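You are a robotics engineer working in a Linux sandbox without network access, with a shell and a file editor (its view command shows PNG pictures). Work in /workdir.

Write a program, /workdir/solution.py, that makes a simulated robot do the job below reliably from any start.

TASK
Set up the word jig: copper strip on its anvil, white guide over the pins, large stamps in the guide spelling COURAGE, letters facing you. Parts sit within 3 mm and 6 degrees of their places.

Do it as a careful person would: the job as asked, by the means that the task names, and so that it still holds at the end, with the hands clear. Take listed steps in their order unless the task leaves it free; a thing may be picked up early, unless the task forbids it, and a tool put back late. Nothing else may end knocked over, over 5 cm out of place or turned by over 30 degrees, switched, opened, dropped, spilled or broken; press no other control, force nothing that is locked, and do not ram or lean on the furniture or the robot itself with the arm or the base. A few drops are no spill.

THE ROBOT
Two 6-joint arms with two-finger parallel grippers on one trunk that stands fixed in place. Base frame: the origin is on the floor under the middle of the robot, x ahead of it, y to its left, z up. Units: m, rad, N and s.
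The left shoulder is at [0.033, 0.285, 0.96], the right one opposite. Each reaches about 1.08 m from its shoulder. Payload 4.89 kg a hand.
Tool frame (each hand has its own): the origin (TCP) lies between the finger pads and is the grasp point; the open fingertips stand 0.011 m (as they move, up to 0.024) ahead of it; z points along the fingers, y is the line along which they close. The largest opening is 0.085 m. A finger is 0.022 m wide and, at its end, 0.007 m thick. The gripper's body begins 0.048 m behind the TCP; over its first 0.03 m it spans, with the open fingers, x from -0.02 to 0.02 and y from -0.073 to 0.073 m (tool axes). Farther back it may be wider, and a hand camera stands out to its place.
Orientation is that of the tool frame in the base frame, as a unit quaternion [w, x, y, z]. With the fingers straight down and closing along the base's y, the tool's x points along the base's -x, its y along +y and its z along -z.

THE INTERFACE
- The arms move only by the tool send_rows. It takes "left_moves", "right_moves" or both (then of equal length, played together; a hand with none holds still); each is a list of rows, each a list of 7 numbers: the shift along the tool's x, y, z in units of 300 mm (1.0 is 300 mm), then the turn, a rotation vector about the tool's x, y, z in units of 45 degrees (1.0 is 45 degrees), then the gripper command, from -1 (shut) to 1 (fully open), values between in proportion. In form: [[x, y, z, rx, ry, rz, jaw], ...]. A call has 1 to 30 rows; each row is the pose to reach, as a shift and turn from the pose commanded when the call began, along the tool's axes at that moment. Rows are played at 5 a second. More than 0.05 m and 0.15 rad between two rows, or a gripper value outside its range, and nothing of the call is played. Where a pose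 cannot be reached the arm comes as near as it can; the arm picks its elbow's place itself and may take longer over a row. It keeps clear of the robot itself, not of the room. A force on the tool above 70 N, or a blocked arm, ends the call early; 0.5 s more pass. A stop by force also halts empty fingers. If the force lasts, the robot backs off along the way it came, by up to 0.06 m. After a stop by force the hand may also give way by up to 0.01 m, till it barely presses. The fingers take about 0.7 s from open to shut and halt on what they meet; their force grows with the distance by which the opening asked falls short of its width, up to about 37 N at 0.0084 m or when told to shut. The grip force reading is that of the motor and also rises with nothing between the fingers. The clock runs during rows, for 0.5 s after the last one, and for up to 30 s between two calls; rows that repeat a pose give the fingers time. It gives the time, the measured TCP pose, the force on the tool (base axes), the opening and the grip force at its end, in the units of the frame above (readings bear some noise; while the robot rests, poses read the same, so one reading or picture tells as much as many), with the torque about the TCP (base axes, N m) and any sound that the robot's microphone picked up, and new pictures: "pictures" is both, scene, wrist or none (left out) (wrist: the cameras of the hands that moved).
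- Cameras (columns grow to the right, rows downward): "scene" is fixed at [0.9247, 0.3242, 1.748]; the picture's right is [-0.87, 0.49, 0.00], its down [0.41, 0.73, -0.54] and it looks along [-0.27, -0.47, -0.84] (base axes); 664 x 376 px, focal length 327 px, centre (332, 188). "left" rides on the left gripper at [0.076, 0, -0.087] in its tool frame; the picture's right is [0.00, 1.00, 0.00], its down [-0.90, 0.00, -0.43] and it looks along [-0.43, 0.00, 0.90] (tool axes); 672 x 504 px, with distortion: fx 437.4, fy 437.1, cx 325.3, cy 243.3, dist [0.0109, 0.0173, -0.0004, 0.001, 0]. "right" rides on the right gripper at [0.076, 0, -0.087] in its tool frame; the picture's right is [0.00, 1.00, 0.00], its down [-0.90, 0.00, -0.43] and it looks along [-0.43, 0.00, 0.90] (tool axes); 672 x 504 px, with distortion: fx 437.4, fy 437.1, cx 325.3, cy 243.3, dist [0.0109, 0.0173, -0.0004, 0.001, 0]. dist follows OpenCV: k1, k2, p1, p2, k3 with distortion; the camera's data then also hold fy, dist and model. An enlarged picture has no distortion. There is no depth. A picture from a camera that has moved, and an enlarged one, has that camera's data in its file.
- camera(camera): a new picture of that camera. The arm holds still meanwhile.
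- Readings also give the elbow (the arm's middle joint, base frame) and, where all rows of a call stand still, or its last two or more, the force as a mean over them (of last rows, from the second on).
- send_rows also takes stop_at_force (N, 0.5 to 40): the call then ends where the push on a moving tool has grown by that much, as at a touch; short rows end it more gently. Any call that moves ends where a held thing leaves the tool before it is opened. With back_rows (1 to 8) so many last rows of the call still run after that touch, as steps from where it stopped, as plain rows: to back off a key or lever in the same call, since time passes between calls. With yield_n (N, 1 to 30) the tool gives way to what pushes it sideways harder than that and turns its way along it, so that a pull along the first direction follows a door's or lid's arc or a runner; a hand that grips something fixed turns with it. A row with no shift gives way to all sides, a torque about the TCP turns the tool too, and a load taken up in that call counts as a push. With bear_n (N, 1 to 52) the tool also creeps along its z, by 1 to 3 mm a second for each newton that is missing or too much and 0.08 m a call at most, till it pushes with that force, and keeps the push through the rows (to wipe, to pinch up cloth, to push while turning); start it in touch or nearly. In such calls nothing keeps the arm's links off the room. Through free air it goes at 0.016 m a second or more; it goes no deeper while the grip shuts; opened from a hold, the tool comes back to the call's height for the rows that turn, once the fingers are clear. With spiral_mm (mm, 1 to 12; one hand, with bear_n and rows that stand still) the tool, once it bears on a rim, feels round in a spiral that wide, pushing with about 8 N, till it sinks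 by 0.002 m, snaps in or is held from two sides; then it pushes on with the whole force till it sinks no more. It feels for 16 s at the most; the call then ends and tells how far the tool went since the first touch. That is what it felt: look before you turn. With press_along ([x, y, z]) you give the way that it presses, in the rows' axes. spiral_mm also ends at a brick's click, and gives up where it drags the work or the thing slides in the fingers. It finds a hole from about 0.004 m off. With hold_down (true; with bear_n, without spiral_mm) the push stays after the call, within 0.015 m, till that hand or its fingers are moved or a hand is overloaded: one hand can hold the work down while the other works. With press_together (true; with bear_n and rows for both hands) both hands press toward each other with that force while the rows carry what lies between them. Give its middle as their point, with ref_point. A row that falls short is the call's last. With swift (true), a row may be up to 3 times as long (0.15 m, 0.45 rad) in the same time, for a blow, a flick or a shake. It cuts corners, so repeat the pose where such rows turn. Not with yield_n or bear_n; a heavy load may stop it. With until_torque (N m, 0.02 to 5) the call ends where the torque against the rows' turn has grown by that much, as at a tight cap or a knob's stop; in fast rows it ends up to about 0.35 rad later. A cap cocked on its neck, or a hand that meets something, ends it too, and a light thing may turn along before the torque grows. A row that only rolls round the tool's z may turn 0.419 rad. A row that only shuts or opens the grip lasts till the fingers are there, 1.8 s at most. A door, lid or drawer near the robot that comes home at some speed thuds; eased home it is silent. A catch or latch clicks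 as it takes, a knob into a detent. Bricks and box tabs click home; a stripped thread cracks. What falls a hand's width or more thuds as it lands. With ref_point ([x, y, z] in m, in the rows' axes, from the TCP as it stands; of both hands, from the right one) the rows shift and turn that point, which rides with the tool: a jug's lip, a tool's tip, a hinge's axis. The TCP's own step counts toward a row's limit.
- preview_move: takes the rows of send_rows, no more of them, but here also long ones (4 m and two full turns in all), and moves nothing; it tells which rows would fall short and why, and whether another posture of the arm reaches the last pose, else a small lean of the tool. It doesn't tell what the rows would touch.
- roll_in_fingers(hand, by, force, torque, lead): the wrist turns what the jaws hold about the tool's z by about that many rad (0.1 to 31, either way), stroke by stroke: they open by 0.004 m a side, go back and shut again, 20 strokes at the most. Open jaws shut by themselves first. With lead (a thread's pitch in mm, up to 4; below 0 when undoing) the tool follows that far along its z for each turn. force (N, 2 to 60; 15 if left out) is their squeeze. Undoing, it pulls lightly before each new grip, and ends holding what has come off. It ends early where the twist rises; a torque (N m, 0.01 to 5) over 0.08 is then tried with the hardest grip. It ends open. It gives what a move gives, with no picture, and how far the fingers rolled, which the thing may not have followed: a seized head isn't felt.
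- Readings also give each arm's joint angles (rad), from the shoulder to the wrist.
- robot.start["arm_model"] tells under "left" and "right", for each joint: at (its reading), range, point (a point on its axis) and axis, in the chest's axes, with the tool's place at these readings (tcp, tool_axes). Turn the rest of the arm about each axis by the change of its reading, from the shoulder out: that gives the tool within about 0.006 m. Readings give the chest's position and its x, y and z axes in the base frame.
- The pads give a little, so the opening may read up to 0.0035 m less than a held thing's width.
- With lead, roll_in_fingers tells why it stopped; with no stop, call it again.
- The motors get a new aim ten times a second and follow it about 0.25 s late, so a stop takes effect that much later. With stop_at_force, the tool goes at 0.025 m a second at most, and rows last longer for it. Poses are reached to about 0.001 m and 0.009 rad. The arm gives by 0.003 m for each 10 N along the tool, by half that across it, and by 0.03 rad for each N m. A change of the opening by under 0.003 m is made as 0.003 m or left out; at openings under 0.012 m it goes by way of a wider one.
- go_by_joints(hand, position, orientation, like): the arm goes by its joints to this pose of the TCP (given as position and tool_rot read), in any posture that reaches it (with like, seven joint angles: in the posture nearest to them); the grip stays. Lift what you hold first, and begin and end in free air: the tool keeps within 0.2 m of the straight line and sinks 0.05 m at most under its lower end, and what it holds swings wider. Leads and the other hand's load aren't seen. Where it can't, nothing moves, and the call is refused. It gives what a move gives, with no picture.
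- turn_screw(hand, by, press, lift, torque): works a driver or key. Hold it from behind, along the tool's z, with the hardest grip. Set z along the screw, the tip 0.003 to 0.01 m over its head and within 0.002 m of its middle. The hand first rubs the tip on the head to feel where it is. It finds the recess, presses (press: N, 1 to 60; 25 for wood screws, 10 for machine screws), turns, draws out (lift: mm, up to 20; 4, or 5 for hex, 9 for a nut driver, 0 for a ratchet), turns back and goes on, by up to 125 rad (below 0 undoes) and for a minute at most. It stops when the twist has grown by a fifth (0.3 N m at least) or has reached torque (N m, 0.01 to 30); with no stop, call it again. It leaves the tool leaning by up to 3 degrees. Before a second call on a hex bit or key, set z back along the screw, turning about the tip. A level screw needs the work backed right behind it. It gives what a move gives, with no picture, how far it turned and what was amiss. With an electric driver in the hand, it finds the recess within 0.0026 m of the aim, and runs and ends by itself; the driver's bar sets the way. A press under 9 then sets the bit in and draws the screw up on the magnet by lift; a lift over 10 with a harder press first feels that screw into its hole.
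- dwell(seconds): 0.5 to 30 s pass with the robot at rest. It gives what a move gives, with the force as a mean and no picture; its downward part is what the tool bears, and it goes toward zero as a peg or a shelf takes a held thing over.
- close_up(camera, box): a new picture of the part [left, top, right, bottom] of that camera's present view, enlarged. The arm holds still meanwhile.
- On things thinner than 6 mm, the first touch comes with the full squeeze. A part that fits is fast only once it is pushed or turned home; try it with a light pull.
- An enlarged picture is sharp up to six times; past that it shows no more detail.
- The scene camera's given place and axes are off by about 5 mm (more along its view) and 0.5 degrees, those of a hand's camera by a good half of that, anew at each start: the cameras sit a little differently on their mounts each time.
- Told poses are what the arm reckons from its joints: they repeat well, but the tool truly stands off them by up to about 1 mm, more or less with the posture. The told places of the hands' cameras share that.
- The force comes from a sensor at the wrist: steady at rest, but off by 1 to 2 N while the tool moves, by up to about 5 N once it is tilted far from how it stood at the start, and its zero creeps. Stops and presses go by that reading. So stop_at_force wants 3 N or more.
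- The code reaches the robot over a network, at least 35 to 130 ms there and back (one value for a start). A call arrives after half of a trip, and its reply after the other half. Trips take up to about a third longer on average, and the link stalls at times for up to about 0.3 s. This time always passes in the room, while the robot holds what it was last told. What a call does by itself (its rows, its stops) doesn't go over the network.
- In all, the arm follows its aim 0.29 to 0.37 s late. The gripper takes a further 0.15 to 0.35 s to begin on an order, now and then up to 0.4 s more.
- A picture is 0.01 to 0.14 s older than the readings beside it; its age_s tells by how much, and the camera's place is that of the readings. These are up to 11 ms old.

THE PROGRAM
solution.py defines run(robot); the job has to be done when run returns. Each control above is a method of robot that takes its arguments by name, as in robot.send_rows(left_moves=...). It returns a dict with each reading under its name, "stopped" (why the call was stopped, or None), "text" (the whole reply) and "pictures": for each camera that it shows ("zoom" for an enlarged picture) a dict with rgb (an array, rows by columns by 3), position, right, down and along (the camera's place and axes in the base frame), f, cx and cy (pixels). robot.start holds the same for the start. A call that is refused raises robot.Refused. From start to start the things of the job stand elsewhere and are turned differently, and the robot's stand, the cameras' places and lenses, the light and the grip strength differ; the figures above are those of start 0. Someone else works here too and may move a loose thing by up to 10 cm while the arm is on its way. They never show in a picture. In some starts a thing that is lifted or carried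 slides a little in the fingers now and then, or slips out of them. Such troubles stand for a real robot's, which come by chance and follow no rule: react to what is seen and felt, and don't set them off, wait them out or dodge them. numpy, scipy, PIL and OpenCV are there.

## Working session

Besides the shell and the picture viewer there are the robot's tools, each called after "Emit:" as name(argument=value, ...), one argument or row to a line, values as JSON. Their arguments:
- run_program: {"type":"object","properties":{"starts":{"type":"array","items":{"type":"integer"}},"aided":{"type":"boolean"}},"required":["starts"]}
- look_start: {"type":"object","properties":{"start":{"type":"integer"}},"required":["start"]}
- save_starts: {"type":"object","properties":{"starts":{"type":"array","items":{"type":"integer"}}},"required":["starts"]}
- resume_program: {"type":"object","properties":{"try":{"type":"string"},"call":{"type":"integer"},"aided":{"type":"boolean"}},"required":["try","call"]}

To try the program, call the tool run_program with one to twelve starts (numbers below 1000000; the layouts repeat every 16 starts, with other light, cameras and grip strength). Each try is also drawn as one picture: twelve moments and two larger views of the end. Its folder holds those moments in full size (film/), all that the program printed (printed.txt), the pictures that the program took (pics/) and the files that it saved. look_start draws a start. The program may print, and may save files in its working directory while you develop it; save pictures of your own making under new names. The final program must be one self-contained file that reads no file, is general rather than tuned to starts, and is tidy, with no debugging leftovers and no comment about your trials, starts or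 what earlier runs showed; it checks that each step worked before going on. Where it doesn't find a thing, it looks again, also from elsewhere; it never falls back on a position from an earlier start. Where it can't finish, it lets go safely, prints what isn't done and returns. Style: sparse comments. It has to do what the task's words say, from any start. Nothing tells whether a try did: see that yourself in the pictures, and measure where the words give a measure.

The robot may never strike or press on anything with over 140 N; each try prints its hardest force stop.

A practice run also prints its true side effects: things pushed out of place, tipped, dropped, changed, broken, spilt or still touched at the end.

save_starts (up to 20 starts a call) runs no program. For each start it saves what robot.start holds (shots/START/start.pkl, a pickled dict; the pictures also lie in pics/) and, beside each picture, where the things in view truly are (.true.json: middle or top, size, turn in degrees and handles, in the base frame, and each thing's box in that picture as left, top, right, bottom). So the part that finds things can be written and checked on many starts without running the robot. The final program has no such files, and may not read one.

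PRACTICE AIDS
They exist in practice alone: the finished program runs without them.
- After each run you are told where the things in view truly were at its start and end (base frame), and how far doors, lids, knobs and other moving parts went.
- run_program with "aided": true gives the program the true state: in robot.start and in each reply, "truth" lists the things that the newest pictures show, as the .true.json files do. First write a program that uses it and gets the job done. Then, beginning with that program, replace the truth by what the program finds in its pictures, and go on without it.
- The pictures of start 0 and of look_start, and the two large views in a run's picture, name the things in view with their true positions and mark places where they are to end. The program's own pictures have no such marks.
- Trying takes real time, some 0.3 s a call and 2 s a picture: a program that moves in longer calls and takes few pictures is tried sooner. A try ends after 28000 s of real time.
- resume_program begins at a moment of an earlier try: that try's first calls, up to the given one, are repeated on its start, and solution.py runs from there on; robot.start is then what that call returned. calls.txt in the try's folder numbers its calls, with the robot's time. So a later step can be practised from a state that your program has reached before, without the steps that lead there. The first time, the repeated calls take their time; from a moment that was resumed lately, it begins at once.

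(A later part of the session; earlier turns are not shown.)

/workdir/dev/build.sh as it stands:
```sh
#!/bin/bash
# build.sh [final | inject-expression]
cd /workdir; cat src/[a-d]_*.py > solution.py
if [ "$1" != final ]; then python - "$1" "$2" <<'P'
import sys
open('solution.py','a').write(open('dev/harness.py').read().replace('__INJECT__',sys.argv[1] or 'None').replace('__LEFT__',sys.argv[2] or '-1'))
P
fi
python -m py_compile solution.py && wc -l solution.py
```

```bash
cd /workdir && cat src/d_job.py
```

```text
# ---------------------------------------------------------------- the job

LANE = np.array([(112, 140), (57, 42)]) * MM  # parts travel between jig and racks: y and x of the bends
HANDY = 5  # a plan that costs less than this has room to spare
PERCHES = {STRIP: (9, 22, 37), GUIDE: (9, 25, 45, 62, 76), STAMP: ()}  # mm over the table, where it may lie flat
SINKS = {STRIP: 3 * MM, GUIDE: 18 * MM, STAMP: 13 * MM}  # this near to its seat, a part is guided home


def corners(shape, T):
    return apply(T, CORNERS * shape.half)


def offset(part, seat):
    """How far the part's worst corner is beside or above where the seat has it."""
    turns = QUARTERS[:1] if part.shape is STAMP else QUARTERS[::2]
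    apart = np.array([corners(part.shape, part.T) - corners(part.shape, seat @ Q) for Q in turns])
    return np.linalg.norm(np.maximum(apart, (-1, -1, 0)), axis=2).max(1).min()


class Job:
    def __init__(self, robot):
        self.robot = robot
        self.arms = [Arm(robot, side) for side in ("right", "left")]
        self.table = Body(TABLE, shift(0.75, 0, TABLE_HEIGHT + BOARD.half[2]))
        self.board, self.jig = Body(BOARD), Body(JIG)
        self.fixed, self.parts = [], []
        self.false_leads, self.site, self.setbacks = [], np.zeros(3), 0
        self.chance = np.random.default_rng(0)

    # ------------------------------------------------------------ what is known

    def known(self, without=None):
        return [body for body in self.fixed + self.parts if body is not without and not body.in_hand]

    def obstacles(self, without=None):
        return Obstacles([self.table, *self.known(without)])

    def part(self, shape, letter=None):
        return next((part for part in self.parts if part.shape is shape and part.letter == letter), None)

    def seat(self, shape):
        return self.jig.T @ (STRIP_SEAT if shape is STRIP else GUIDE_SEAT)

    def seated(self, shape):
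        return self.part(shape) is not None and offset(self.part(shape), self.seat(shape)) < 2.7 * MM

    def word_seats(self):
        guide = self.seat(GUIDE)
        guide[:2, 3] = self.part(GUIDE).T[:2, 3]
        return [guide @ seat for seat in STAMP_SEATS]

    def own_seat(self, letter):
        return self.word_seats()[WORD.index(letter)]

    def rack_seats(self):
        return [self.board.T @ seat for seat in RACK_SEATS]

    def stamp_in(self, seat):
        return next((part for part in self.known() if part.shape is STAMP and gap(part.T, seat)[0] < 7 * MM
                     and part.T[2, 2] > 0.98), None)

    def rows(self):
        return [self.rack_seats()[:4], self.rack_seats()[4:]] + ([self.word_seats()] if self.seated(GUIDE) else [])

    def settle(self, stamp, tolerance):
        """A hole tells the place of a stamp that stands in it better than a picture does."""
        for seat, Q in itertools.product(itertools.chain(*self.rows()), QUARTERS):
            distance, angle = gap(stamp.T, seat @ Q)
            if distance < tolerance and angle < 9 * DEG:
                stamp.T = seat @ Q

    def fallen_stamps(self):
        standing = [self.stamp_in(seat) for seat in itertools.chain(*self.rows())]
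        return [part for part in self.parts if part.shape is STAMP and part not in standing]

    def lacks(self, shape):
        if shape is not STAMP:
            return self.part(shape) is None
        unread = [stamp for stamp in self.fallen_stamps() if stamp.letter is None]
        return sum(self.part(STAMP, letter) is None for letter in WORD) > len(unread)

    def undone(self):
        left = [f"the {shape.name}" for shape in (STRIP, GUIDE) if not self.seated(shape)]
        for letter in WORD:
            stamp = self.part(STAMP, letter)
            if not (stamp and self.seated(GUIDE) and offset(stamp, self.own_seat(letter)) < 3 * MM):
                left.append(letter)
        return left

    # ------------------------------------------------------------ getting about

    def route(self, arm, start, target, margin, lowest=0.0):
        """Both ends of a move, raised just enough for the way between them to be clear."""
        obstacles = self.obstacles()
        moving = [Body(hand_shape(max(arm.opening, arm.asked)))] + ([arm.held] if arm.held else [])
        for level in np.arange(max(min(start[2, 3], target[2, 3]), lowest), 1.3, 4 * MM):
            ends = [shift(z=max(level - T[2, 3], 0)) @ T for T in (start, target)]
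            way = itertools.chain(ends, arm.line(*ends, 8 * MM))
            if all(obstacles.gaps(body.shape, T @ body.T).min() > margin for T in way for body in moving):
                return ends
        raise Trouble("there is no clear way")

    def travel(self, arm, target, opening):
        """Moves an empty hand, over everything, with the other arm out of the way."""
        for other in self.arms:
            if other is not arm and not other.is_at(other.parking, 0.01):
                self.park(other)
        self.fly(arm, target, opening)

    def park(self, arm):
        self.fly(arm, arm.parking, WIDE_OPEN)

    def fly(self, arm, target, opening):
        lowest = self.table.T[2, 3] + 0.13 if gap(arm.T, target)[0] > 0.03 else 0
        arm.move(shift(z=max(lowest - arm.T[2, 3], 0)) @ arm.T, 0.015)
        arm.asked = opening
        start, end = self.route(arm, arm.T, target, 15 * MM, lowest)
        arm.move(start)
        arm.move(end)
        arm.move(target, 0.015)
        if abs(arm.opening - opening) > 3 * MM:
            arm.set_opening(opening)

    def carry(self, arm, goal):
        """Brings the held part to a clear height above that pose."""
        start, end = self.route(arm, arm.T, goal @ inv(arm.held.T), 7 * MM)
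        if not arm.feel(start, 9):
            raise Trouble(f"the {arm.held.shape.name} doesn't come free")
        arm.move(end, 0.02)

    # ------------------------------------------------------------ looking

    def look(self, arm, zoom_on=None):
        """A picture whose pose is corrected by the fixed things in it."""
        view = arm.view()
        if self.fixed:
            marks = self.fixed + ([self.part(GUIDE)] if self.seated(GUIDE) else [])
            fit([view], marks, {view: looseness(0.8, 0.1)}, self.parts, 1.5 * MM)
            arm.error = inv(view.told) @ view.T
        if zoom_on is None:
            return view
        pixels = view.project(apply(inv(view.T @ view.mount.T), zoom_on))
        middle, half = (pixels.min(0) + pixels.max(0)) / 2, np.ptp(pixels, axis=0) / 2 + 20
        half = np.clip(max(half / (4, 3)), 20, 84) * np.array([4, 3])
        middle = np.clip(middle, half, (672, 504) - half)
        close = arm.view([*middle - half, *middle + half])
        close.T = view.T
        return close

    def arm_for(self, point):
        return self.arms[int(point[1] > 0.02)]

    def look_at(self, arm, point, yaw, distance, tilt=0, zoom_on=None):
        outward = unit((point - arm.points[0]) * (1, 1, 0))
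        aimed = turn(Z * yaw * DEG) @ turn(-Y * tilt * DEG) @ DOWN
        for lean, extra in itertools.product((0, 12, 24, 36), (0, 0.05)):
            T = (shift(*point) @ turn(np.cross(outward, Z) * lean * DEG) @ aimed
                 @ shift(*-apply(arm.mount.T, Z * (distance + extra))))
            if np.isfinite(arm.strain(T)) and self.obstacles().gaps(hand_shape(WIDE_OPEN), T).min() > 0.02:
                self.travel(arm, T, WIDE_OPEN)
                return [self.look(arm, zoom_on)]
        return []

    def look_over(self, arm, point, yaws=(0, 85)):
        change = self.chance.uniform(-30, 30) if self.setbacks > 1 else 0
        return [view for yaw in yaws for view in self.look_at(arm, point, change - arm.sign * yaw, 0.33)]

    def look_closely(self, arm, part):
        """Enlarged pictures of a part; of a stamp, two from either end."""
        ends = (np.arctan2(part.T[1, 2], part.T[0, 2]) / DEG + np.array([30, 150, 210, 330]) + 180) % 360 - 180
        aims = [(yaw, 12) for yaw in sorted(ends)] if part.shape is STAMP else [(25 * arm.sign, 0), (-75 * arm.sign, 0)]
        return [view for yaw, tilt in aims
                for view in self.look_at(arm, part.T[:3, 3], yaw, 0.24, tilt, corners(part.shape, part.T))]

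    def find_bench(self):
        """Finds the board and the jig and calibrates the hands' cameras; returns the pictures."""
        for arm in self.arms:
            self.park(arm)
        picture = self.robot.camera(camera="scene")["pictures"]["scene"]
        views = [View(picture, camera_pose(picture), Frame())]
        for yaws in ((0, 85), (-25, 55), (30, 110)):
            top = self.table.T[2, 3] + BOARD.half[2]
            rough = search_flat(views, BOARD, np.eye(4), top, (0.75, 0), (0.3, 0.45), 4 * MM)[0][1]
            views = []
            for arm in self.arms:
                own = self.look_over(arm, apply(rough, np.array([-0.01, 0.13 * arm.sign, 0])), yaws)
                arm.calibrate(own)
                views += own
            if self.fit_bench(views, rough):
                self.table.T = shift(*self.board.T[:3, 3])
                self.fixed, self.site = [self.board, self.jig], self.jig.T[:3, 3]
                return views
        raise Trouble("the jig can't be found")

    def fit_bench(self, views, rough):
        board, jig = self.board, self.jig
        T = search_flat(views, BOARD, np.eye(4), rough[2, 3] + BOARD.half[2], rough[:2, 3], (0.1, 0.1), 4 * MM)[0][1]
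        guesses = [T @ Q @ shift(z=z * MM) for Q in QUARTERS[::2] for z in (-8, 0, 8)]
        best_fit(views, board, guesses, looseness(5, (0, 0, 2)), [], 4 * MM)
        rise = BOARD.half[2] + JIG.half[2]
        top = board.T[2, 3] + rise + JIG.half[2]
        T = search_flat(views, JIG, np.eye(4), top, board.T[:2, 3], (0.1, 0.2), 2 * MM)[0][1]
        best_fit(views, jig, [T], looseness((3, 3, 0), (0, 0, 2)), [board])
        free = {board: looseness(2, (0, 0, 1)), jig: looseness((2, 2, 0), (0, 0, 1))}
        free |= {view: looseness(0.6, 0.1) for view in views} | {arm.mount: looseness(0.5, 0.2) for arm in self.arms}
        for _ in range(2):
            fit(views, [board, jig], free, priors={view: view.told for view in views})
            jig.T[2, 3] = board.T[2, 3] + rise
        return support(views, board, [jig]) > 0.45 and support(views, jig, [board]) > 0.4

    def follow_bench(self, views):
        """The board and the jig are loose: if one has moved, so has what it carries."""
        for body in self.fixed:
            others = self.known(body)
            before, old = body.T, support(views, body, others)
            guesses = [before]
            if old < 0.35:
                top = before[2, 3] + body.shape.half[2]
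                found = search_flat(views, body.shape, np.eye(4), top, before[:2, 3], (0.12, 0.12), 3 * MM)
                guesses += [T for _, T in found]
            score = best_fit(views, body, guesses, looseness((3, 3, 0), (0, 0, 2)), others)
            if score < max(old + 0.05, 0.4):
                body.T = before
            for part in self.parts:
                on_jig = (np.abs((inv(before) @ part.T)[:2, 3]) < JIG.half[:2]).all()
                if body is self.jig and on_jig:
                    part.T = body.T @ inv(before) @ part.T

    def confirm(self, views, part):
        """Refits a part; if the pictures show that it is gone, it is forgotten."""
        others = [body for body in self.fixed + self.parts if body is not part]
        covered = part.shape is STRIP and self.seated(STRIP) and self.seated(GUIDE)
        if covered or sum(len(view.visible_edges(part, others)) for view in views) < 50:
            return True
        before, old = part.T, support(views, part, others)
        guesses = [before @ shift(*unit(part.shape.half) * step * MM) for step in (0, -3, 3, -7, 7)]
        score = best_fit(views, part, guesses, looseness(2, 2), others, 2 * MM, before)
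        if score < old + 0.03:
            part.T = before
        if score < 0.42 or not has_its_colour(views, part, others):
            self.parts.remove(part)
        elif part.shape is STAMP:
            read_stamp(views, part, others)
            self.settle(part, 4.5 * MM)
        return part in self.parts

    def inspect(self, seats):
        """Reads which stamps stand in a row of holes."""
        points = np.concatenate([corners(STAMP, seat) for seat in seats])
        middle = points.mean(0) + Z * 0.02
        views = [view for yaw in (-35, 35)
                 for view in self.look_at(self.arm_for(middle), middle, yaw, 0.22, 18, points)]
        if not views:
            return
        before = [self.stamp_in(seat) for seat in seats]
        stamps = [stamp or Body(STAMP, seat) for stamp, seat in zip(before, seats)]
        self.parts = [part for part in self.parts if part not in before]
        others = self.known() + [stamp for stamp in before if stamp]
        for stamp in stamps:
            stamp.letter = None
            guesses = [stamp.T @ shift(z=z * MM) for z in (0, 4, 9)]
            score = best_fit(views, stamp, guesses, looseness((1, 1, 2), 2), others, 1.5 * MM, stamp.T)
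            read_stamp(views, stamp, others)
            self.settle(stamp, 2.5 * MM)
            if score > (0.35 if stamp.letter else 0.55):
                self.parts.append(stamp)

    def find(self, shape, views, middle, span):
        """Searches the pictures for a loose part and takes a closer look at what they offer."""
        return any(self.examine(part) for score, part in self.candidates(shape, views, middle, span)[:3] if score > 0.12)

    def odds(self, points):
        """Loose parts are more likely to be on the board than beside it."""
        beyond = (np.abs(apply(inv(self.board.T), points)) - BOARD.half)[..., :2].max(-1)
        return np.interp(beyond, (0, 0.03), (1, 0.45))

    @staticmethod
    def for_finding(shape, views, others):
        return views if shape is STRIP else [view.without(others) for view in views]

    def candidates(self, shape, views, middle, span):
        others, floor = self.known(), self.table.T[2, 3] - BOARD.half[2]
        views = self.for_finding(shape, views, others)
        offers = search_tilted(views, shape, floor, middle, span, others, self.odds)
        for height in PERCHES[shape]:
            top = floor + height * MM + 2 * shape.half.min()
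            offers += search_flat(views, shape, shape.lying, top, middle, span, 2 * MM, others, self.odds)
        ranked = []
        for score, T in offers:
            part = Body(shape, T)
            score = np.clip(score, 0, 0.6) ** 0.5 * locate(views, part, others, looseness(5, 10))
            score *= 0.6 ** sum(gap(part.T, lead)[0] < 0.015 for lead in self.false_leads)
            if self.obstacles().overlap(shape, part.T) < 5 * MM:
                ranked.append((score * (1 if has_its_colour(views, part, others) else 0.3), part))
        distinct = []
        for score, part in sorted(ranked, key=lambda offer: -offer[0]):
            if all(gap(part.T, other.T)[0] > 0.02 for _, other in distinct):
                distinct.append((score, part))
< truncated lines 301-324 >
...      self.find(shape, views, middle, span)
        for stamp in self.fallen_stamps():
            self.confirm(views, stamp)
        for seats in self.rows():
            if any((np.abs(seat[:2, 3] - middle) < span).all() for seat in seats):
                self.inspect(seats)
        while self.lacks(STAMP) and self.find(STAMP, views, middle, span):
            pass

    def look_round(self, point):
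        """Looks about this point and, while a part is missing, over the whole bench."""
        point = np.array([*point[:2], self.board.T[2, 3]])
        views = self.look_over(self.arm_for(point), point, (-80, 0, 80, 160))
        self.follow_bench(views)
        self.take_stock(views, point[:2], (0.13, 0.13))
        for ahead, yaws in ((0.0, (-60, 20, 100, 170)), (0.06, (-110, -20, 60, 140))):
            if any(map(self.lacks, (STRIP, GUIDE, STAMP))):
                views = [view for arm in self.arms for view in
                         self.look_over(arm, apply(self.board.T, np.array([ahead, 0.16 * arm.sign, 0])), yaws)]
                self.take_stock(views, self.board.T[:2, 3], (0.22, 0.36))

    # ------------------------------------------------------------ handling

    def plan(self, part, goals, limit=np.inf):
        """The arm, grip and goal, of (cost, pose) pairs, that suit best; None if all cost more than the limit."""
        around, including = self.obstacles(part), self.obstacles()
        strains, best, choice = {}, limit, None

        def strain(arm, T):
            key = arm.side, np.rint(T[:3] * (20, 20, 20, 25)).astype(int).tobytes()
            if key not in strains:
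                strains[key] = arm.strain(T) + self.setbacks * self.chance.random() / 2
            return strains[key]

        for grip in grips(part):
            if grip.cost > best:
                break
            T = part.T @ grip.T
            ways = [(grip.cost + cost + strain(arm, T) + strain(arm, goal @ grip.holding), arm, goal)
                    for arm in self.arms if grip.cost + strain(arm, T) < best for cost, goal in goals]
            ways = sorted((way for way in ways if way[0] < best), key=lambda way: way[0])
            if not ways:
                continue
            taking = (including.crowding(grip.opening, T) + around.crowding(grip.width, T)
                      + including.crowding(grip.opening, part.T @ shift(*grip.approach / 2) @ grip.T))
            for cost, arm, goal in ways:
                if cost + taking < best:
                    cost += taking + sum(around.crowding(grip.width + room, goal @ grip.holding)
                                         for room in (0, 9 * MM))
                    if cost < best:
                        best, choice = cost, (arm, grip, goal)
        return choice

    def pick(self, arm, part, grip):
        """False if a last look shows the part in a place that wants a new plan."""
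        name, before = part.shape.name, part.T
        self.travel(arm, part.T @ shift(*grip.approach) @ grip.T, grip.opening)
        if not self.confirm([self.look(arm)], part):
            raise Trouble(f"the {name} is no longer where it was")
        distance, angle = gap(before, part.T)
        if distance > 3 * MM or angle > 5 * DEG:
            return False
        if grip.touch:
            part.T = levelled(part.T)
        arm.move(part.T @ shift(*grip.approach) @ grip.T)
        target = part.T @ grip.T
        touched = not arm.feel(shift(z=-7 * MM * grip.touch) @ target, 4 if grip.touch else 8)
        if not arm.is_at(target, 3 * MM) and arm.T[2, 3] > target[2, 3]:
            raise Trouble(f"something is in the way of the fingers at the {name}")
        slack = (inv(arm.T) @ target)[:3, 3] * (not grip.touch)
        arm.squeeze(grip.touch and touched)
        if not -3.6 * MM < arm.opening - grip.width < 2 * MM:
            raise Trouble(f"the fingers didn't close on the {name}")
        part.T, part.in_hand, arm.held = shift(slack[0], 0, slack[2]) @ inv(grip.holding), True, part
        return True

    def refit_held(self, arm):
        """Measures how the part sits in the fingers, where it may have slid or turned."""
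        part, view = arm.held, self.look(arm)
        clamped = np.abs(part.T[1, :3]).round()
        pad = shift(z=fingertip(arm.opening) - 6 * MM)
        guesses = [shift(x * MM, 0, z * MM) @ pad @ turn(Y * angle * DEG) @ inv(pad) @ part.T
                   for x, z in ((0, 0), (0, 6), (0, -6), (7, 0), (-7, 0)) for angle in (0, -8, 8, -18, 18)]
        if part.shape is GUIDE:
            guesses += [part.T @ shift(y=y * MM) for y in (-18, 18)]
        before, loose = part.T, looseness(3 - 2.6 * clamped, 0.5 + 3.5 * clamped)
        if best_fit([view], part, guesses, loose, self.known(), 2 * MM, before) < 0.35:
            part.T = before
        return view

    def lift_guide(self, arm):
        """The guide may hang on a pin, where it binds unless it is level."""
        guide = arm.held
        here = arm.T @ guide.T
        level = levelled(here)
        if gap(here, level)[1] < 20 * DEG:
            rise = (apply(here, PIN_HOLES) - apply(level, PIN_HOLES))[:, 2].max()
            arm.feel(shift(z=rise) @ level @ inv(guide.T), 9)
        self.carry(arm, arm.T @ guide.T)
        self.refit_held(arm)

    def in_lane(self, T, side, y=None):
        """The pose moved sideways into the lane and, if y is given, along it to there."""
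        x, here = (inv(self.jig.T) @ T)[:2, 3]
        y = here if y is None else y
        return shift(*self.jig.T[:3, :2] @ (side * np.interp(abs(y), *LANE) - x, y - here)) @ T

    def follow_lane(self, arm, goal):
        """Carries the held part along the jig till it is abreast of the goal; tells the lane's side."""
        part, here = arm.held, arm.T @ arm.held.T
        (x, start), (_, end) = ((inv(self.jig.T) @ T)[:2, 3] for T in (here, goal))
        side = next((side for side in (1, 0) if x > -0.015 and all(
            np.isfinite(arm.strain(self.in_lane(T, side) @ inv(part.T))) for T in (here, goal))), -0.7)
        if abs(end - start) > 0.07:
            bends = [y for y in np.r_[LANE[0], -LANE[0]] if (y - start) * (end - y) > 0]
            for y in sorted([start, *bends], key=lambda y: abs(y - start)):
                self.carry(arm, self.in_lane(here, side, y))
        return side

    def place(self, arm, goal):
        part, side = arm.held, self.follow_lane(arm, goal)
        for nudge in np.array([0, 0, 2.5, -2.5, 5, -5]) * MM:
            tool = goal @ inv(part.T)
            self.carry(arm, self.in_lane(self.route(arm, tool, tool, 7 * MM)[0] @ part.T, side))
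            view = self.refit_held(arm)
            if part.shape is GUIDE and gap(goal, self.seat(GUIDE))[0] < MM:
                if not (self.confirm([view], self.part(STRIP)) and self.seated(STRIP)):
                    raise Trouble("the strip has left the anvil")
            if not self.can_place(arm, goal):
                raise Trouble(f"the {part.shape.name} has slid too far in the fingers")
            target = shift(*nudge * unit(np.cross(tool[:3, 1], Z))) @ goal
            self.carry(arm, target)
            arm.feel(shift(z=-3 * MM) @ target @ inv(part.T), 8)
            if (arm.T @ part.T - goal)[2, 3] < SINKS[part.shape]:
                self.let_go(arm)
                part.T = goal
                return
        raise Trouble(f"the {part.shape.name} doesn't go into its place")

    def can_place(self, arm, goal):
        tool = shift(z=SINKS[arm.held.shape] / 2) @ goal @ inv(arm.held.T)
        return np.isfinite(arm.strain(tool) + self.obstacles().crowding(arm.opening + 3 * MM, tool))

    def let_go(self, arm):
        part, arm.held = arm.held, None
        if part:
            part.T, part.in_hand = arm.T @ part.T, False
        if arm.asked == 0:
            arm.set_opening(max(arm.opening, 5 * MM) + 9 * MM)
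        arm.feel(shift(z=0.032) @ arm.T, 20)

    def transfer(self, part, goals, limit=np.inf):
        """Moves a part to one of the goals and looks at it there; False if there is no way to."""
        choice = self.plan(part, goals, limit)
        if choice is None:
            return False
        arm, grip, goal = choice
        try:
            if not self.pick(arm, part, grip):
                return True
            if part.shape is GUIDE:
                self.lift_guide(arm)
            self.place(arm, goal)
        finally:
            self.site = arm.T[:3, 3]
        if not self.confirm(self.look_closely(arm, part) if part.shape is STRIP else [self.look(arm)], part):
            raise Trouble(f"the {part.shape.name} isn't where it was put")
        return True

    def free_holes(self, near):
        seats = [seat for seat in self.rack_seats() if not self.stamp_in(seat)]
        return sorted(seats, key=lambda seat: gap(seat, near)[0])

    def free_spots(self, shape, near):
        """Poses in which a part may be laid down on the board with room around it, nearest first."""
        if shape is STRIP:
            return [self.board.T @ STRIP_RESTS @ Q for Q in QUARTERS[::2]]
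        height = BOARD.half[2] + np.abs(shape.lying[2, :3]) @ shape.half
        spots = [self.board.T @ shift(x * MM, y * MM, height) @ turn(Z * yaw * DEG) @ shape.lying
                 for x in (-45, 10, 55) for y in range(-200, 201, 50) for yaw in range(0, 360, 90)]
        obstacles = Obstacles([body for body in self.known() if gap(body.T, near)[0] > 0])
        roomy = [T for T in spots if obstacles.gaps(shape, T)[1:].min() > 14 * MM
                 and (np.abs(corners(shape, inv(self.board.T) @ T)[:, :2]) < BOARD.half[:2]).all()]
        return sorted(roomy, key=lambda T: gap(T, near)[0])

    def stand_up(self, stamp):
        """Stands a stamp in a rack or in its own hole, by way of a handier place on the board if that is safer."""
        upright = [seat @ Q for seat in self.free_holes(stamp.T)[:3] for Q in QUARTERS]
        goals = [(gap(T, stamp.T)[0] + (0.2 * gap(T, self.jig.T)[1] if stamp.letter else 0), T) for T in upright]
        if stamp not in self.fallen_stamps():
            goals = [(cost, T) for cost, T in goals if gap(T, stamp.T)[1] > 1 or gap(T, self.jig.T)[1] < 1]
        elif stamp.letter and self.seated(GUIDE) and not self.stamp_in(self.own_seat(stamp.letter)):
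            goals.append((-0.7, self.own_seat(stamp.letter)))
        if not (self.transfer(stamp, goals, HANDY + 0.5 * (1 + self.setbacks))
                or self.transfer(stamp, self.handy_spots(stamp, upright)) or self.transfer(stamp, goals)):
            raise Trouble("there is no way to take a stamp")
        for seats in self.rows():
            if stamp in map(self.stamp_in, seats):
                self.inspect(seats)

    def handy_spots(self, stamp, holes):
        """Goals on the board from which the stamp is easily stood in one of these holes."""
        here, handy = stamp.T, []
        for stamp.T in self.free_spots(STAMP, here):
            if len(handy) < 4 and abs(stamp.T[0, 2]) < 0.5 and self.plan(stamp, [(0, T) for T in holes], HANDY):
                handy.append(stamp.T)
        stamp.T = here
        return [(0, T @ Q) for T in handy for Q in QUARTERS]

    def put_on_jig(self, shape):
        part = self.part(shape)
        if not self.transfer(part, [(0, self.seat(shape) @ Q) for Q in QUARTERS[::2]]):
            self.put_aside(part)

    def put_aside(self, part):
        spots = [T for T in self.free_spots(part.shape, part.T) if offset(part, T) > 0.01]
        if not self.transfer(part, [(0, T) for T in spots[:4]]):
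            raise Trouble(f"there is no way to take the {part.shape.name}")

    def guide_is_in_the_way(self):
        guide, strip = self.part(GUIDE), self.part(STRIP)
        places = [self.seat(STRIP)] + ([strip.T] if strip else [])
        return guide and any(Obstacles([guide]).gaps(STRIP, shift(z=z) @ T).min() < 3 * MM
                             for T in places for z in (0, 0.02, 0.04))

    def step(self):
        if not self.seated(STRIP) and self.guide_is_in_the_way():
            return self.put_aside(self.part(GUIDE))
        for shape in (STRIP, GUIDE):
            if self.lacks(shape):
                raise Trouble(f"the {shape.name} isn't in sight")
            if not self.seated(shape):
                return self.put_on_jig(shape)
        letter = self.undone()[0]
        stamp, seat = self.part(STAMP, letter), self.own_seat(letter)
        strays = self.fallen_stamps() + [other for other in [self.stamp_in(seat)] if other not in (None, stamp)]
        if strays:
            self.stand_up(strays[0])
        elif stamp is None:
            raise Trouble(f"the stamp {letter} isn't in sight")
        elif not self.transfer(stamp, [(0, seat)]):
            self.stand_up(stamp)

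    def empty_hands(self):
        """Sets down what a hand still holds, opens the fingers and draws back."""
        for arm in self.arms:
            if arm.held:
                here = arm.T @ arm.held.T
                holes = [seat @ Q for seat in self.free_holes(here) for Q in QUARTERS] if arm.held.shape is STAMP else []
                goals = sorted(holes, key=lambda T: round(gap(T, here)[1])) + self.free_spots(arm.held.shape, here)
                goal = next((T for T in goals if self.can_place(arm, T)), None)
                with contextlib.suppress(Trouble):
                    if goal is not None:
                        self.place(arm, goal)
            with contextlib.suppress(Trouble):
                if arm.held:
                    arm.feel(shift(z=self.table.T[2, 3] - arm.T[2, 3]) @ arm.T, 5)
            if arm.asked == 0:
                self.let_go(arm)
        self.parts = [part for part in self.parts if not part.in_hand]

    def work(self):
        unsure = False
        for _ in range(45):
            try:
                if not self.fixed:
                    self.take_stock(self.find_bench(), self.board.T[:2, 3], (0.22, 0.36))
                elif unsure:
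                    self.look_round(self.site)
                unsure, left = False, len(self.undone())
                self.step()
                if len(self.undone()) < left:
                    self.setbacks = 0
                if not self.undone():
                    self.inspect(self.word_seats())
                    if not self.undone():
                        return
            except Trouble as trouble:
                print(f"Setback: {trouble}.")
                unsure, self.setbacks = True, self.setbacks + 1
                self.empty_hands()
                if self.setbacks > 7:
                    return


def run(robot):
    job = Job(robot)
    try:
        job.work()
    except (Trouble, robot.Refused) as trouble:
        print(f"Stopped: {trouble}.")
        job.empty_hands()
    for arm in job.arms:
        with contextlib.suppress(Trouble):
            job.park(arm)
    left = job.undone()
    print(f"Not in place: {', '.join(left)}." if left else f"The jig is set up for {WORD}.")
```

```bash
cd /workdir && sed -n 296,330p src/d_job.py && cat dev/harness.py && cat dev/log.sh dev/rec.sh && ls
```

```text
                ranked.append((score * (1 if has_its_colour(views, part, others) else 0.3), part))
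        distinct = []
        for score, part in sorted(ranked, key=lambda offer: -offer[0]):
            if all(gap(part.T, other.T)[0] > 0.02 for _, other in distinct):
                distinct.append((score, part))
        return distinct

    def examine(self, part):
        """Looks closely where a part seems to be, and keeps it if it is there."""
        others, lead = self.known(), part.T
        self.parts.append(part)
        views = self.look_closely(self.arm_for(part.T[:3, 3]), part)
        score = locate(self.for_finding(part.shape, views, others), part, others, looseness(3, 8))
        if part.shape is STAMP and not read_stamp(views, part, others):
            first = part.T
            best_fit(views, part, [first @ turn(X * np.pi)], looseness(2, 3), others)
            if not read_stamp(views, part, others):
                part.T = first
        alike = part.letter or score > (0.6 if part.shape is STAMP else 0.55) and has_its_colour(views, part, others)
        if not alike or self.obstacles(part).overlap(part.shape, part.T) > 3 * MM:
            self.parts.remove(part)
            self.false_leads.append(lead)
        return part in self.parts

    def take_stock(self, views, middle, span):
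        """Brings what is known about the parts in this area up to date."""
        for shape in (GUIDE, STRIP):
            if self.lacks(shape) or not self.confirm(views, self.part(shape)):
                self.find(shape, views, middle, span)
        for stamp in self.fallen_stamps():
            self.confirm(views, stamp)
        for seats in self.rows():
            if any((np.abs(seat[:2, 3] - middle) < span).all() for seat in seats):
                self.inspect(seats)
        while self.lacks(STAMP) and self.find(STAMP, views, middle, span):


# ======== DEV HARNESS
import pickle, time as _time, traceback
def drops(**p):
    def f(seed, n, part):
        rng = np.random.default_rng([seed, n]); j = _S['job']; here = [a for a in j.arms if a.held][0].T @ part.T
        seat = j.own_seat(part.letter) if part.letter else j.jig.T
        length = np.abs(seat - here)[:2, 3].sum() + {STAMP: 0.085, STRIP: 0.14, GUIDE: 0.09}[part.shape]
        if j.setbacks == 0 and rng.random() < p.get(part.shape.name, 0): return rng.uniform(0.03, length)
    return f
INJECT = __INJECT__
_S = dict(truth=[], time=0.0, pics=0, dumps=[], job=None, lifts=0, calls=0)
_LOG = open('log.txt', 'w')
np.set_printoptions(suppress=True, linewidth=200, precision=1, legacy='1.25')
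def log(*a): print(f"[{_S['time']:.0f} c{_S['calls']} p{_S['pics']}]", *a, file=_LOG, flush=True)
_NAMES = {'strip': ('copper strip',), 'guide': ('stamp guide',), 'stamp': ('large letter stamp', 'spare letter stamp'), 'jig': ('word jig',)}
def _err(shape, T):
    c = [o for o in _S['truth'] if o['name'] in _NAMES.get(shape.name, ())]
    d = twist(T); mine = f"{(d[:3]/MM).round(0)} r{(d[3:]/DEG).round(0)}"
    if not c: return mine
    o = min(c, key=lambda o: np.linalg.norm(T[:3, 3] - o['centre']))
    return f"{mine} err{((T[:3,3]-o['centre'])/MM).round(1)} true yaw {o['yaw']} tilt {o['tilt']}"
class _Robot:
    def __init__(s, r): s._r = r; s.start = r.start; s.Refused = r.Refused
    def __getattr__(s, n):
        f = getattr(s._r, n)
        def g(**k):
            r = f(**k); _S['calls'] += 1
            _S['time'] = r.get('time', _S['time'])
            if r.get('pictures'):
                _S['pics'] += 1
                if 'truth' in r: _S['truth'] = r['truth']; _S['recent'] = (_S.get('recent', []) + [r['truth']])[-6:]
            if r.get('stopped') and 'as was asked' not in r['stopped']: log('STOPPED', r['stopped'])
            if n == 'send_rows' and ('short' in r['text'] or 'reach' in r['text']): log('TEXT', [l[:200] for l in r['text'].split('\n') if 'short' in l or 'reach' in l])
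            return r
        return g
def _snap(b): return dict(shape=b.shape.name, T=b.T.copy(), in_hand=b.in_hand, letter=b.letter)
def _vsnap(v): return dict(pic=getattr(v, 'pic', None), T=v.T.copy(), told=v.told, mount=v.mount.T.copy(), opening=getattr(v, 'opening', None), f=v.f, centre=v.centre)
def _dump(tag, views, body, **k):
    j = _S['job']; _S['dumps'].append(dict(tag=tag, views=[_vsnap(v) for v in views], body=body, known=[_snap(b) for b in j.fixed + j.parts], truth=_S['truth'], recent=_S.get('recent'), calls=_S['calls'], **k))
def _wrap(cls, name):
    def deco(f):
        old = getattr(cls, name); setattr(cls, name, lambda *a, **k: f(old, *a, **k))
    return deco
@_wrap(Arm, 'view')
def _(old, arm, *a):
    v = old(arm, *a); v.pic = _S['pics']; v.opening = arm.opening; return v
@_wrap(Job, 'find_bench')
def _(old, j):
    _S['job'] = j; v = old(j)
    log('bench', _err(JIG, j.jig.T @ shift(z=0.0255)), 'support', round(support(v, j.board, [j.jig]), 2), round(support(v, j.jig, [j.board]), 2), [(twist(inv(a.told_mount) @ a.mount.T) / np.repeat([MM, DEG], 3)) for a in j.arms]); return v
@_wrap(Job, 'confirm')
def _(old, j, views, part):
    _S['reads'] = []; b = _snap(part); n = sum(len(v.visible_edges(part, j.known(part))) for v in views); s0 = support(views, part, j.known(part)); r = old(j, views, part)
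    _dump('confirm', views, b, after=_snap(part))
    log(' confirm', part.shape.name, part.letter or '', r, f"n{n} s{s0:.2f}>{support(views, part, j.known(part)):.2f}", 'moved', (twist(inv(b['T']) @ part.T) / np.repeat([MM, DEG], 3)), _err(part.shape, part.T), *_S['reads']); return r
@_wrap(Job, 'inspect')
def _(old, j, seats):
    _S['reads'] = []; old(j, seats)
    log('inspect', ' '.join(_S['reads']), '=>', [(s.letter, round(twist(inv(t) @ s.T)[5] / DEG), round(offset(s, t) / MM, 1)) if s else None for s, t in ((j.stamp_in(t), t) for t in seats)])
_read = read_stamp
def read_stamp(views, stamp, others):
    tops = [(i, p) for i, p in filter(None, [patch(v, stamp, others, 37.5 * Z, -Y, -X, 44) for v in views]) if p > 14]
    m = sorted(((np.average([cv2.matchTemplate(i, g, cv2.TM_CCOEFF_NORMED).max() for i, _ in tops], weights=[p * p for _, p in tops]), k[0]) for k, g in GLYPHS.items()), reverse=True) if tops else [(0, '-')]
    s = support(views, stamp, others); b = _snap(stamp); r = _read(views, stamp, others); _dump('read', views, b, after=_snap(stamp), score=m[0][0])
    _S.setdefault('reads', []).append(f"{m[0][1]}:{m[0][0]:.2f}/s{s:.2f}"); return r
@_wrap(Job, 'examine')
def _(old, j, part):
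    _S['reads'] = []; T = part.T; r = old(j, part)
    log(' examine', part.shape.name, part.letter or '', r, ' '.join(_S['reads']), 'from', (T[:3, 3] / MM).round(), 'to', _err(part.shape, part.T), 'axis', (part.T[:3, 2 if part.shape is STAMP else 1] * 100).round()); return r
@_wrap(Job, 'find')
def _(old, j, shape, views, middle, span):
    _dump('find', views, None, shape=shape.name, middle=middle, span=span); t = _time.time(); r = old(j, shape, views, middle, span)
    r or log('find', shape.name, r, f"{_time.time()-t:.0f}s"); return r
_best, _locate = best_fit, locate
def best_fit(*a, **k):
    _S['score'] = _best(*a, **k); return _S['score']
def locate(views, body, others, loose):
    b = _snap(body); r = _locate(views, body, others, loose)
    if loose[0] < 4 * MM: _dump('close', views, b, after=_snap(body), score=r); _S.setdefault('reads', []).append(f'fit{r:.2f}')
    return r
@_wrap(Job, 'plan')
def _(old, j, part, goals, limit=np.inf):
    t = _time.time(); r = old(j, part, goals, limit)
    if limit == HANDY: return r
    if r:
        arm, g, goal = r; T = part.T @ g.T
        log('plan', part.shape.name, part.letter or '', arm.side, f"cost {g.cost:.1f} open {g.opening/MM:.0f} depth {np.linalg.norm(g.approach)/MM-12:.0f} z", (T[:3, 2] * 100).round(), 'cam', (T[:3, 0] * 100).round(), 'tip', (inv(part.T) @ T @ shift(z=fingertip(g.width)))[:3, 3] / MM, 'goal', (goal[:3, 3] / MM).round(), f"{_time.time()-t:.1f}s")
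    else: log('plan', part.shape.name, 'none', f"{_time.time()-t:.1f}s")
    return r
@_wrap(Job, 'refit_held')
def _(old, j, arm):
    b = _snap(arm.held); v = old(j, arm); _dump('held', [v], b, after=_snap(arm.held), tool=arm.T)
    log(' held', arm.held.shape.name, f"s{_S['score']:.2f} w{arm.opening/MM:.1f} moved", twist(inv(b['T']) @ arm.held.T) / np.repeat([MM, DEG], 3), _err(arm.held.shape, arm.T @ arm.held.T)); return v
@_wrap(Arm, 'feel')
def _(old, arm, target, force):
    r = old(arm, target, force)
    if not r: log('  felt', force, 'short by', (arm.T - target)[:3, 3] / MM)
    return r
@_wrap(Job, 'pick')
def _(old, j, arm, part, grip):
    r = old(j, arm, part, grip)
    if r:
        _S['lifts'] += 1; _S['dist'] = 0
        _S['drop_at'] = INJECT(_S['seed'], _S['lifts'], part) if INJECT else None
    return r
@_wrap(Arm, 'play')
def _(old, arm, poses, **k):
    if arm.held and _S.get('drop_at') is not None:
        last = arm.T
        for i, T in enumerate(poses):
            _S['dist'] += gap(last, T)[0]; last = T
            if _S['dist'] > _S['drop_at']:
                _S['drop_at'] = None; log('INJECTED DROP', arm.held.shape.name)
                if i: old(arm, poses[:i], **k)
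                held, arm.held = arm.held, None
                if held.shape is STAMP:
                    a = np.random.default_rng([_S['seed'], _S['calls']]).uniform(0, 2 * np.pi); R = turn(np.array([np.cos(a), np.sin(a), 0]) * 0.11)
                    poses = [shift(*T[:3, 3]) @ R @ shift(*-T[:3, 3]) @ T for T in poses]; old(arm, poses[i:i + 1] * 2)
                arm.asked = arm.opening + 0.006; old(arm, poses[i:i + 1] + [poses[min(i + 1, len(poses) - 1)]] * 3); arm.asked = 0; old(arm, [arm.T] * 4); arm.held = held
                return old(arm, [arm.T])
    return old(arm, poses, **k)
@_wrap(Job, 'empty_hands')
def _(old, j):
    old(j)
    if j.setbacks > 3: j.setbacks = 99
@_wrap(Job, 'candidates')
def _(old, j, shape, *a):
    r = old(j, shape, *a); tr = [o['centre'] for t in _S.get('recent', []) for o in t if o['name'] in _NAMES[shape.name]] or [[9, 9, 9]]
    log('candidates', shape.name, *[f"{s:.2f}@{np.linalg.norm(np.array(tr) - p.T[:3, 3], axis=1).min() / MM:.0f}" for s, p in r[:4]]); return r
@_wrap(Arm, 'play')
def _(old, arm, poses, **k):
    r = old(arm, poses, **k)
    if r and not k and not arm.is_at(poses[-1], 7 * MM): log('  lag', arm.side, len(poses), 'rows', np.round(np.array(gap(arm.T, poses[-1])) / (MM, DEG), 1), (arm.T[:3, 3] / MM).round())
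    return r
class _Enough(Exception): pass
@_wrap(Job, 'step')
def _(old, j):
    if len(j.undone()) <= __LEFT__: raise _Enough
    old(j)
@_wrap(Job, 'follow_bench')
def _(old, j, views):
    b = [(x.T, support(views, x, j.known(x))) for x in j.fixed]; old(j, views)
    log(' bench', *[f"s{s:.2f} {np.round(np.array(gap(T, x.T)) / (MM, DEG), 1)}" for x, (T, s) in zip(j.fixed, b)])
_run = run
def run(robot):
    _S['truth'] = robot.start.get('truth', []); _S['seed'] = int(robot.start['pictures']['left']['rgb'].astype(np.int64).sum() % 100000) if robot.start['time'] == 0 else 1; t = _time.time()
    import builtins
    globals()['print'] = lambda *a, **k: (builtins.print(*a, **k), k or builtins.print(f"[{_S['time']:.0f} c{_S['calls']}] >>>", *a, file=_LOG, flush=True))
    R = _Robot(robot)
    if robot.start['time'] > 0:
        base = pickle.load(open('/workdir/shots/0/start.pkl', 'rb'))
        R.start = {**base, **robot.start, 'pictures': {s: R.camera(camera=s)['pictures'][s] for s in ('left', 'right')}}
    try: _run(R)
    except _Enough: print('enough')
    except Exception: print(traceback.format_exc()[-900:])
    finally:
        log('end', f"{_time.time()-t:.0f}s real, cpu {_time.process_time():.0f}"); pickle.dump(_S['dumps'], open('dumps.pkl', 'wb'))
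#!/bin/bash
cat /workdir/runs/$1/log.txt | grep -v -E "inspect|STOPPED stopped in row" | sed -E 's/^\[[0-9]+ (c[0-9]+) p[0-9]+\]/\1/; s/moved \[0\. 0\. 0\. 0\. 0\. 0\.\] //; s/\. +/ /g; s/\.\]/]/g; s/ +/ /g; s/\[ /[/g; s/true yaw/y/' | cut -c1-170
#!/bin/bash
# recovery lines of a run
for f in "$@"; do echo "== $f"; awk '/Setback|INJECT/{on=1} on||/felt 8 short by.* (1[5-9]|[2-9][0-9])\.[0-9]?\]|lag|False|end /{print} /confirm stamp .* True .*(87[4-8])\.\]/{on=0}' /workdir/runs/$f/log.txt | grep -v -E "confirm (guide|strip) +True.*moved \[ ?-?0\.|inspect|STOPPED stopped in row" | sed -E 's/^\[[0-9]+ (c[0-9]+) p[0-9]+\]/\1/; s/moved \[0\. 0\. 0\. 0\. 0\. 0\.\] //; s/\. +/ /g; s/\.\]/]/g; s/ +/ /g; s/\[ /[/g; s/true yaw/y/' | cut -c1-190; done
__pycache__
dev
pics
runs
shots
solution.py
src
start0
tmp
```

```bash
cd /workdir && dev/build.sh final && grep -c HARNESS solution.py; cp solution.py tmp/solution_022.py
```

```text
1415 solution.py
0
```

Emit:
run_program(
  starts=[57,58,59,60],
  aided=false,
)

```text
start 57: the program ran to its end; ended at 473 s after 248 calls; force stops 0; side effects: none; picture: runs/022_start57/film.png
truly, at the start (base frame, m): copper strip middle [0.69, -0.258, 0.822], turned -90.0 degrees; stamp guide middle [0.795, -0.05, 0.821], turned -90.0 degrees; large letter stamp middle [0.78, 0.174, 0.846], turned -90.0 degrees; large letter stamp middle [0.78, -0.242, 0.846], turned -90.0 degrees; large letter stamp middle [0.78, -0.306, 0.846], turned -90.0 degrees; large letter stamp middle [0.78, -0.274, 0.846], turned -90.0 degrees; large letter stamp middle [0.78, 0.206, 0.846], turned -90.0 degrees; large letter stamp middle [0.78, 0.11, 0.846], turned -90.0 degrees; large letter stamp middle [0.78, 0.142, 0.846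], turned -90.0 degrees; spare letter stamp middle [0.78, -0.21, 0.846], turned -90.0 degrees; word jig middle [0.695, -0.05, 0.842], turned -90.0 degrees; finished cuff bracelet middle [0.902, 0.251, 0.803], turned -10.0 degrees; brass key tag middle [0.895, 0.35, 0.801], turned -85.0 degrees
truly, at the end (base frame, m): stamp guide middle [0.695, -0.05, 0.857], turned -90.0 degrees; large letter stamp middle [0.696, 0.004, 0.876], turned -90.0 degrees; large letter stamp middle [0.695, -0.014, 0.876], turned -90.0 degrees; large letter stamp middle [0.696, -0.032, 0.876], turned -90.0 degrees; large letter stamp middle [0.695, -0.05, 0.876], turned -90.0 degrees; large letter stamp middle [0.696, -0.068, 0.876], turned -90.0 degrees; large letter stamp middle [0.696, -0.086, 0.876], turned -90.0 degrees; large letter stamp middle [0.696, -0.104, 0.876], turned -90.0 degrees
truly, parts that move: silverware drawer slides from 0 (shut) to 330 (open) mm: 0 at the start, 0 to 0 on the way, 0 at the end; silver blank length turns from 0 (shut) to 75 (open) degrees: 0 at the start, 0 to 0 on the way, 0 at the end; stock drawer slides from 0 (shut) to 330 (open) mm: 0 at the start, 0 to 0 on the way, 0 at the end; tool drawer slides from 0 (shut) to 330 (open) mm: 0 at the start, 0 to 0 on the way, 0 at the end
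The jig is set up for COURAGE.

start 58: the program ran to its end; ended at 485 s after 243 calls; force stops 0; side effects: none; picture: runs/022_start58/film.png
truly, at the start (base frame, m): copper strip middle [0.74, -0.108, 0.822], turned -90.0 degrees; stamp guide middle [0.845, 0.1, 0.821], turned -90.0 degrees; large letter stamp middle [0.83, 0.324, 0.846], turned -90.0 degrees; large letter stamp middle [0.83, -0.092, 0.846], turned -90.0 degrees; large letter stamp middle [0.83, -0.156, 0.846], turned -90.0 degrees; large letter stamp middle [0.83, -0.124, 0.846], turned -90.0 degrees; large letter stamp middle [0.83, 0.356, 0.846], turned -90.0 degrees; large letter stamp middle [0.83, 0.26, 0.846], turned -90.0 degrees; large letter stamp middle [0.83, 0.292, 0.846], turned -90.0 degrees; spare letter stamp middle [0.83, -0.06, 0.846], turned -90.0 degrees; word jig middle [0.745, 0.1, 0.842], turned -90.0 degrees; blue work board middle [0.785, 0.1, 0.815], turned -90.0 degrees
truly, at the end (base frame, m): stamp guide middle [0.745, 0.1, 0.857], turned -90.0 degrees; large letter stamp middle [0.746, 0.154, 0.876], turned -90.0 degrees; large letter stamp middle [0.745, 0.136, 0.876], turned -90.0 degrees; large letter stamp middle [0.746, 0.118, 0.876], turned -90.0 degrees; large letter stamp middle [0.745, 0.1, 0.876], turned -90.0 degrees; large letter stamp middle [0.746, 0.083, 0.876], turned -90.0 degrees; large letter stamp middle [0.746, 0.065, 0.876], turned -90.0 degrees; large letter stamp middle [0.746, 0.046, 0.876], turned -90.0 degrees
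truly, parts that move: silverware drawer slides from 0 (shut) to 330 (open) mm: 0 at the start, 0 to 0 on the way, 0 at the end; silver blank length turns from 0 (shut) to 75 (open) degrees: 0 at the start, 0 to 0 on the way, 0 at the end; stock drawer slides from 0 (shut) to 330 (open) mm: 0 at the start, 0 to 0 on the way, 0 at the end; silver blank length turns from 0 (shut) to 75 (open) degrees: 0 at the start, 0 to 0 on the way, 0 at the end; silver blank length turns from 0 (shut) to 75 (open) degrees: 0 at the start, 0 to 0 on the way, 0 at the end; tool drawer slides from 0 (shut) to 330 (open) mm: 0 at the start, 0 to 0 on the way, 0 at the end
The jig is set up for COURAGE.

start 59: the program ran to its end; ended at 596 s after 320 calls; force stops 0; side effects: none; picture: runs/022_start59/film.png
truly, at the start (base frame, m): copper strip middle [0.79, -0.108, 0.822], turned -90.0 degrees; stamp guide middle [0.895, 0.1, 0.821], turned -90.0 degrees; large letter stamp middle [0.88, 0.324, 0.846], turned -90.0 degrees; large letter stamp middle [0.88, -0.092, 0.846], turned -90.0 degrees; large letter stamp middle [0.88, -0.156, 0.846], turned -90.0 degrees; large letter stamp middle [0.88, -0.124, 0.846], turned -90.0 degrees; large letter stamp middle [0.88, 0.356, 0.846], turned -90.0 degrees; large letter stamp middle [0.88, 0.26, 0.846], turned -90.0 degrees; large letter stamp middle [0.88, 0.292, 0.846], turned -90.0 degrees; spare letter stamp middle [0.88, -0.06, 0.846], turned -90.0 degrees; word jig middle [0.795, 0.1, 0.842], turned -90.0 degrees; blue work board middle [0.835, 0.1, 0.815], turned -90.0 degrees
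truly, at the end (base frame, m): stamp guide middle [0.795, 0.1, 0.857], turned -90.0 degrees; large letter stamp middle [0.795, 0.154, 0.876], turned -90.0 degrees; large letter stamp middle [0.795, 0.136, 0.876], turned -90.0 degrees; large letter stamp middle [0.795, 0.118, 0.876], turned -90.0 degrees; large letter stamp middle [0.795, 0.1, 0.876], turned -90.0 degrees; large letter stamp middle [0.795, 0.082, 0.876], turned -90.0 degrees; large letter stamp middle [0.795, 0.065, 0.876], turned -90.0 degrees; large letter stamp middle [0.796, 0.047, 0.876], turned -90.0 degrees
truly, parts that move: silverware drawer slides from 0 (shut) to 330 (open) mm: 0 at the start, 0 to 0 on the way, 0 at the end; silver blank length turns from 0 (shut) to 75 (open) degrees: 0 at the start, 0 to 0 on the way, 0 at the end; tool drawer slides from 0 (shut) to 330 (open) mm: 0 at the start, 0 to 0 on the way, 0 at the end; silver blank length turns from 0 (shut) to 75 (open) degrees: 0 at the start, 0 to 0 on the way, 0 at the end; silver blank length turns from 0 (shut) to 75 (open) degrees: 0 at the start, 0 to 0 on the way, 0 at the end; silver blank length turns from 0 (shut) to 75 (open) degrees: 0 at the start, 0 to 0 on the way, 0 at the end
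Setback: the stamp slipped out of the fingers.
Setback: the stamp slipped out of the fingers.
The jig is set up for COURAGE.

start 60: the program ran to its end; ended at 467 s after 249 calls; force stops 0; side effects: none; picture: runs/022_start60/film.png
truly, at the start (base frame, m): copper strip middle [0.69, -0.158, 0.822], turned -90.0 degrees; stamp guide middle [0.795, 0.05, 0.821], turned -90.0 degrees; large letter stamp middle [0.78, 0.274, 0.846], turned -90.0 degrees; large letter stamp middle [0.78, -0.142, 0.846], turned -90.0 degrees; large letter stamp middle [0.78, -0.206, 0.846], turned -90.0 degrees; large letter stamp middle [0.78, -0.174, 0.846], turned -90.0 degrees; large letter stamp middle [0.78, 0.306, 0.846], turned -90.0 degrees; large letter stamp middle [0.78, 0.21, 0.846], turned -90.0 degrees; large letter stamp middle [0.78, 0.242, 0.846], turned -90.0 degrees; spare letter stamp middle [0.78, -0.11, 0.846], turned -90.0 degrees; word jig middle [0.695, 0.05, 0.842], turned -90.0 degrees; blue work board middle [0.735, 0.05, 0.815], turned -90.0 degrees; finished cuff bracelet middle [0.902, 0.351, 0.803], turned -10.0 degrees; brass key tag middle [0.895, 0.45, 0.801], turned -85.0 degrees
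truly, at the end (base frame, m): stamp guide middle [0.695, 0.05, 0.857], turned -90.0 degrees; large letter stamp middle [0.695, 0.104, 0.876], turned -90.0 degrees; large letter stamp middle [0.695, 0.086, 0.876], turned -90.0 degrees; large letter stamp middle [0.695, 0.068, 0.876], turned -90.0 degrees; large letter stamp middle [0.695, 0.05, 0.876], turned -90.0 degrees; large letter stamp middle [0.695, 0.032, 0.876], turned -90.0 degrees; large letter stamp middle [0.695, 0.015, 0.876], turned -90.0 degrees; large letter stamp middle [0.696, -0.004, 0.876], turned -90.0 degrees
truly, parts that move: silver blank length turns from 0 (shut) to 75 (open) degrees: 0 at the start, 0 to 0 on the way, 0 at the end; silverware drawer slides from 0 (shut) to 330 (open) mm: 0 at the start, 0 to 0 on the way, 0 at the end; tool drawer slides from 0 (shut) to 330 (open) mm: 0 at the start, 0 to 0 on the way, 0 at the end; silver blank length turns from 0 (shut) to 75 (open) degrees: 0 at the start, 0 to 0 on the way, 0 at the end; silver blank length turns from 0 (shut) to 75 (open) degrees: 0 at the start, 0 to 0 on the way, 0 at the end; silver blank length turns from 0 (shut) to 75 (open) degrees: 0 at the start, 0 to 0 on the way, 0 at the end
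The jig is set up for COURAGE.
```

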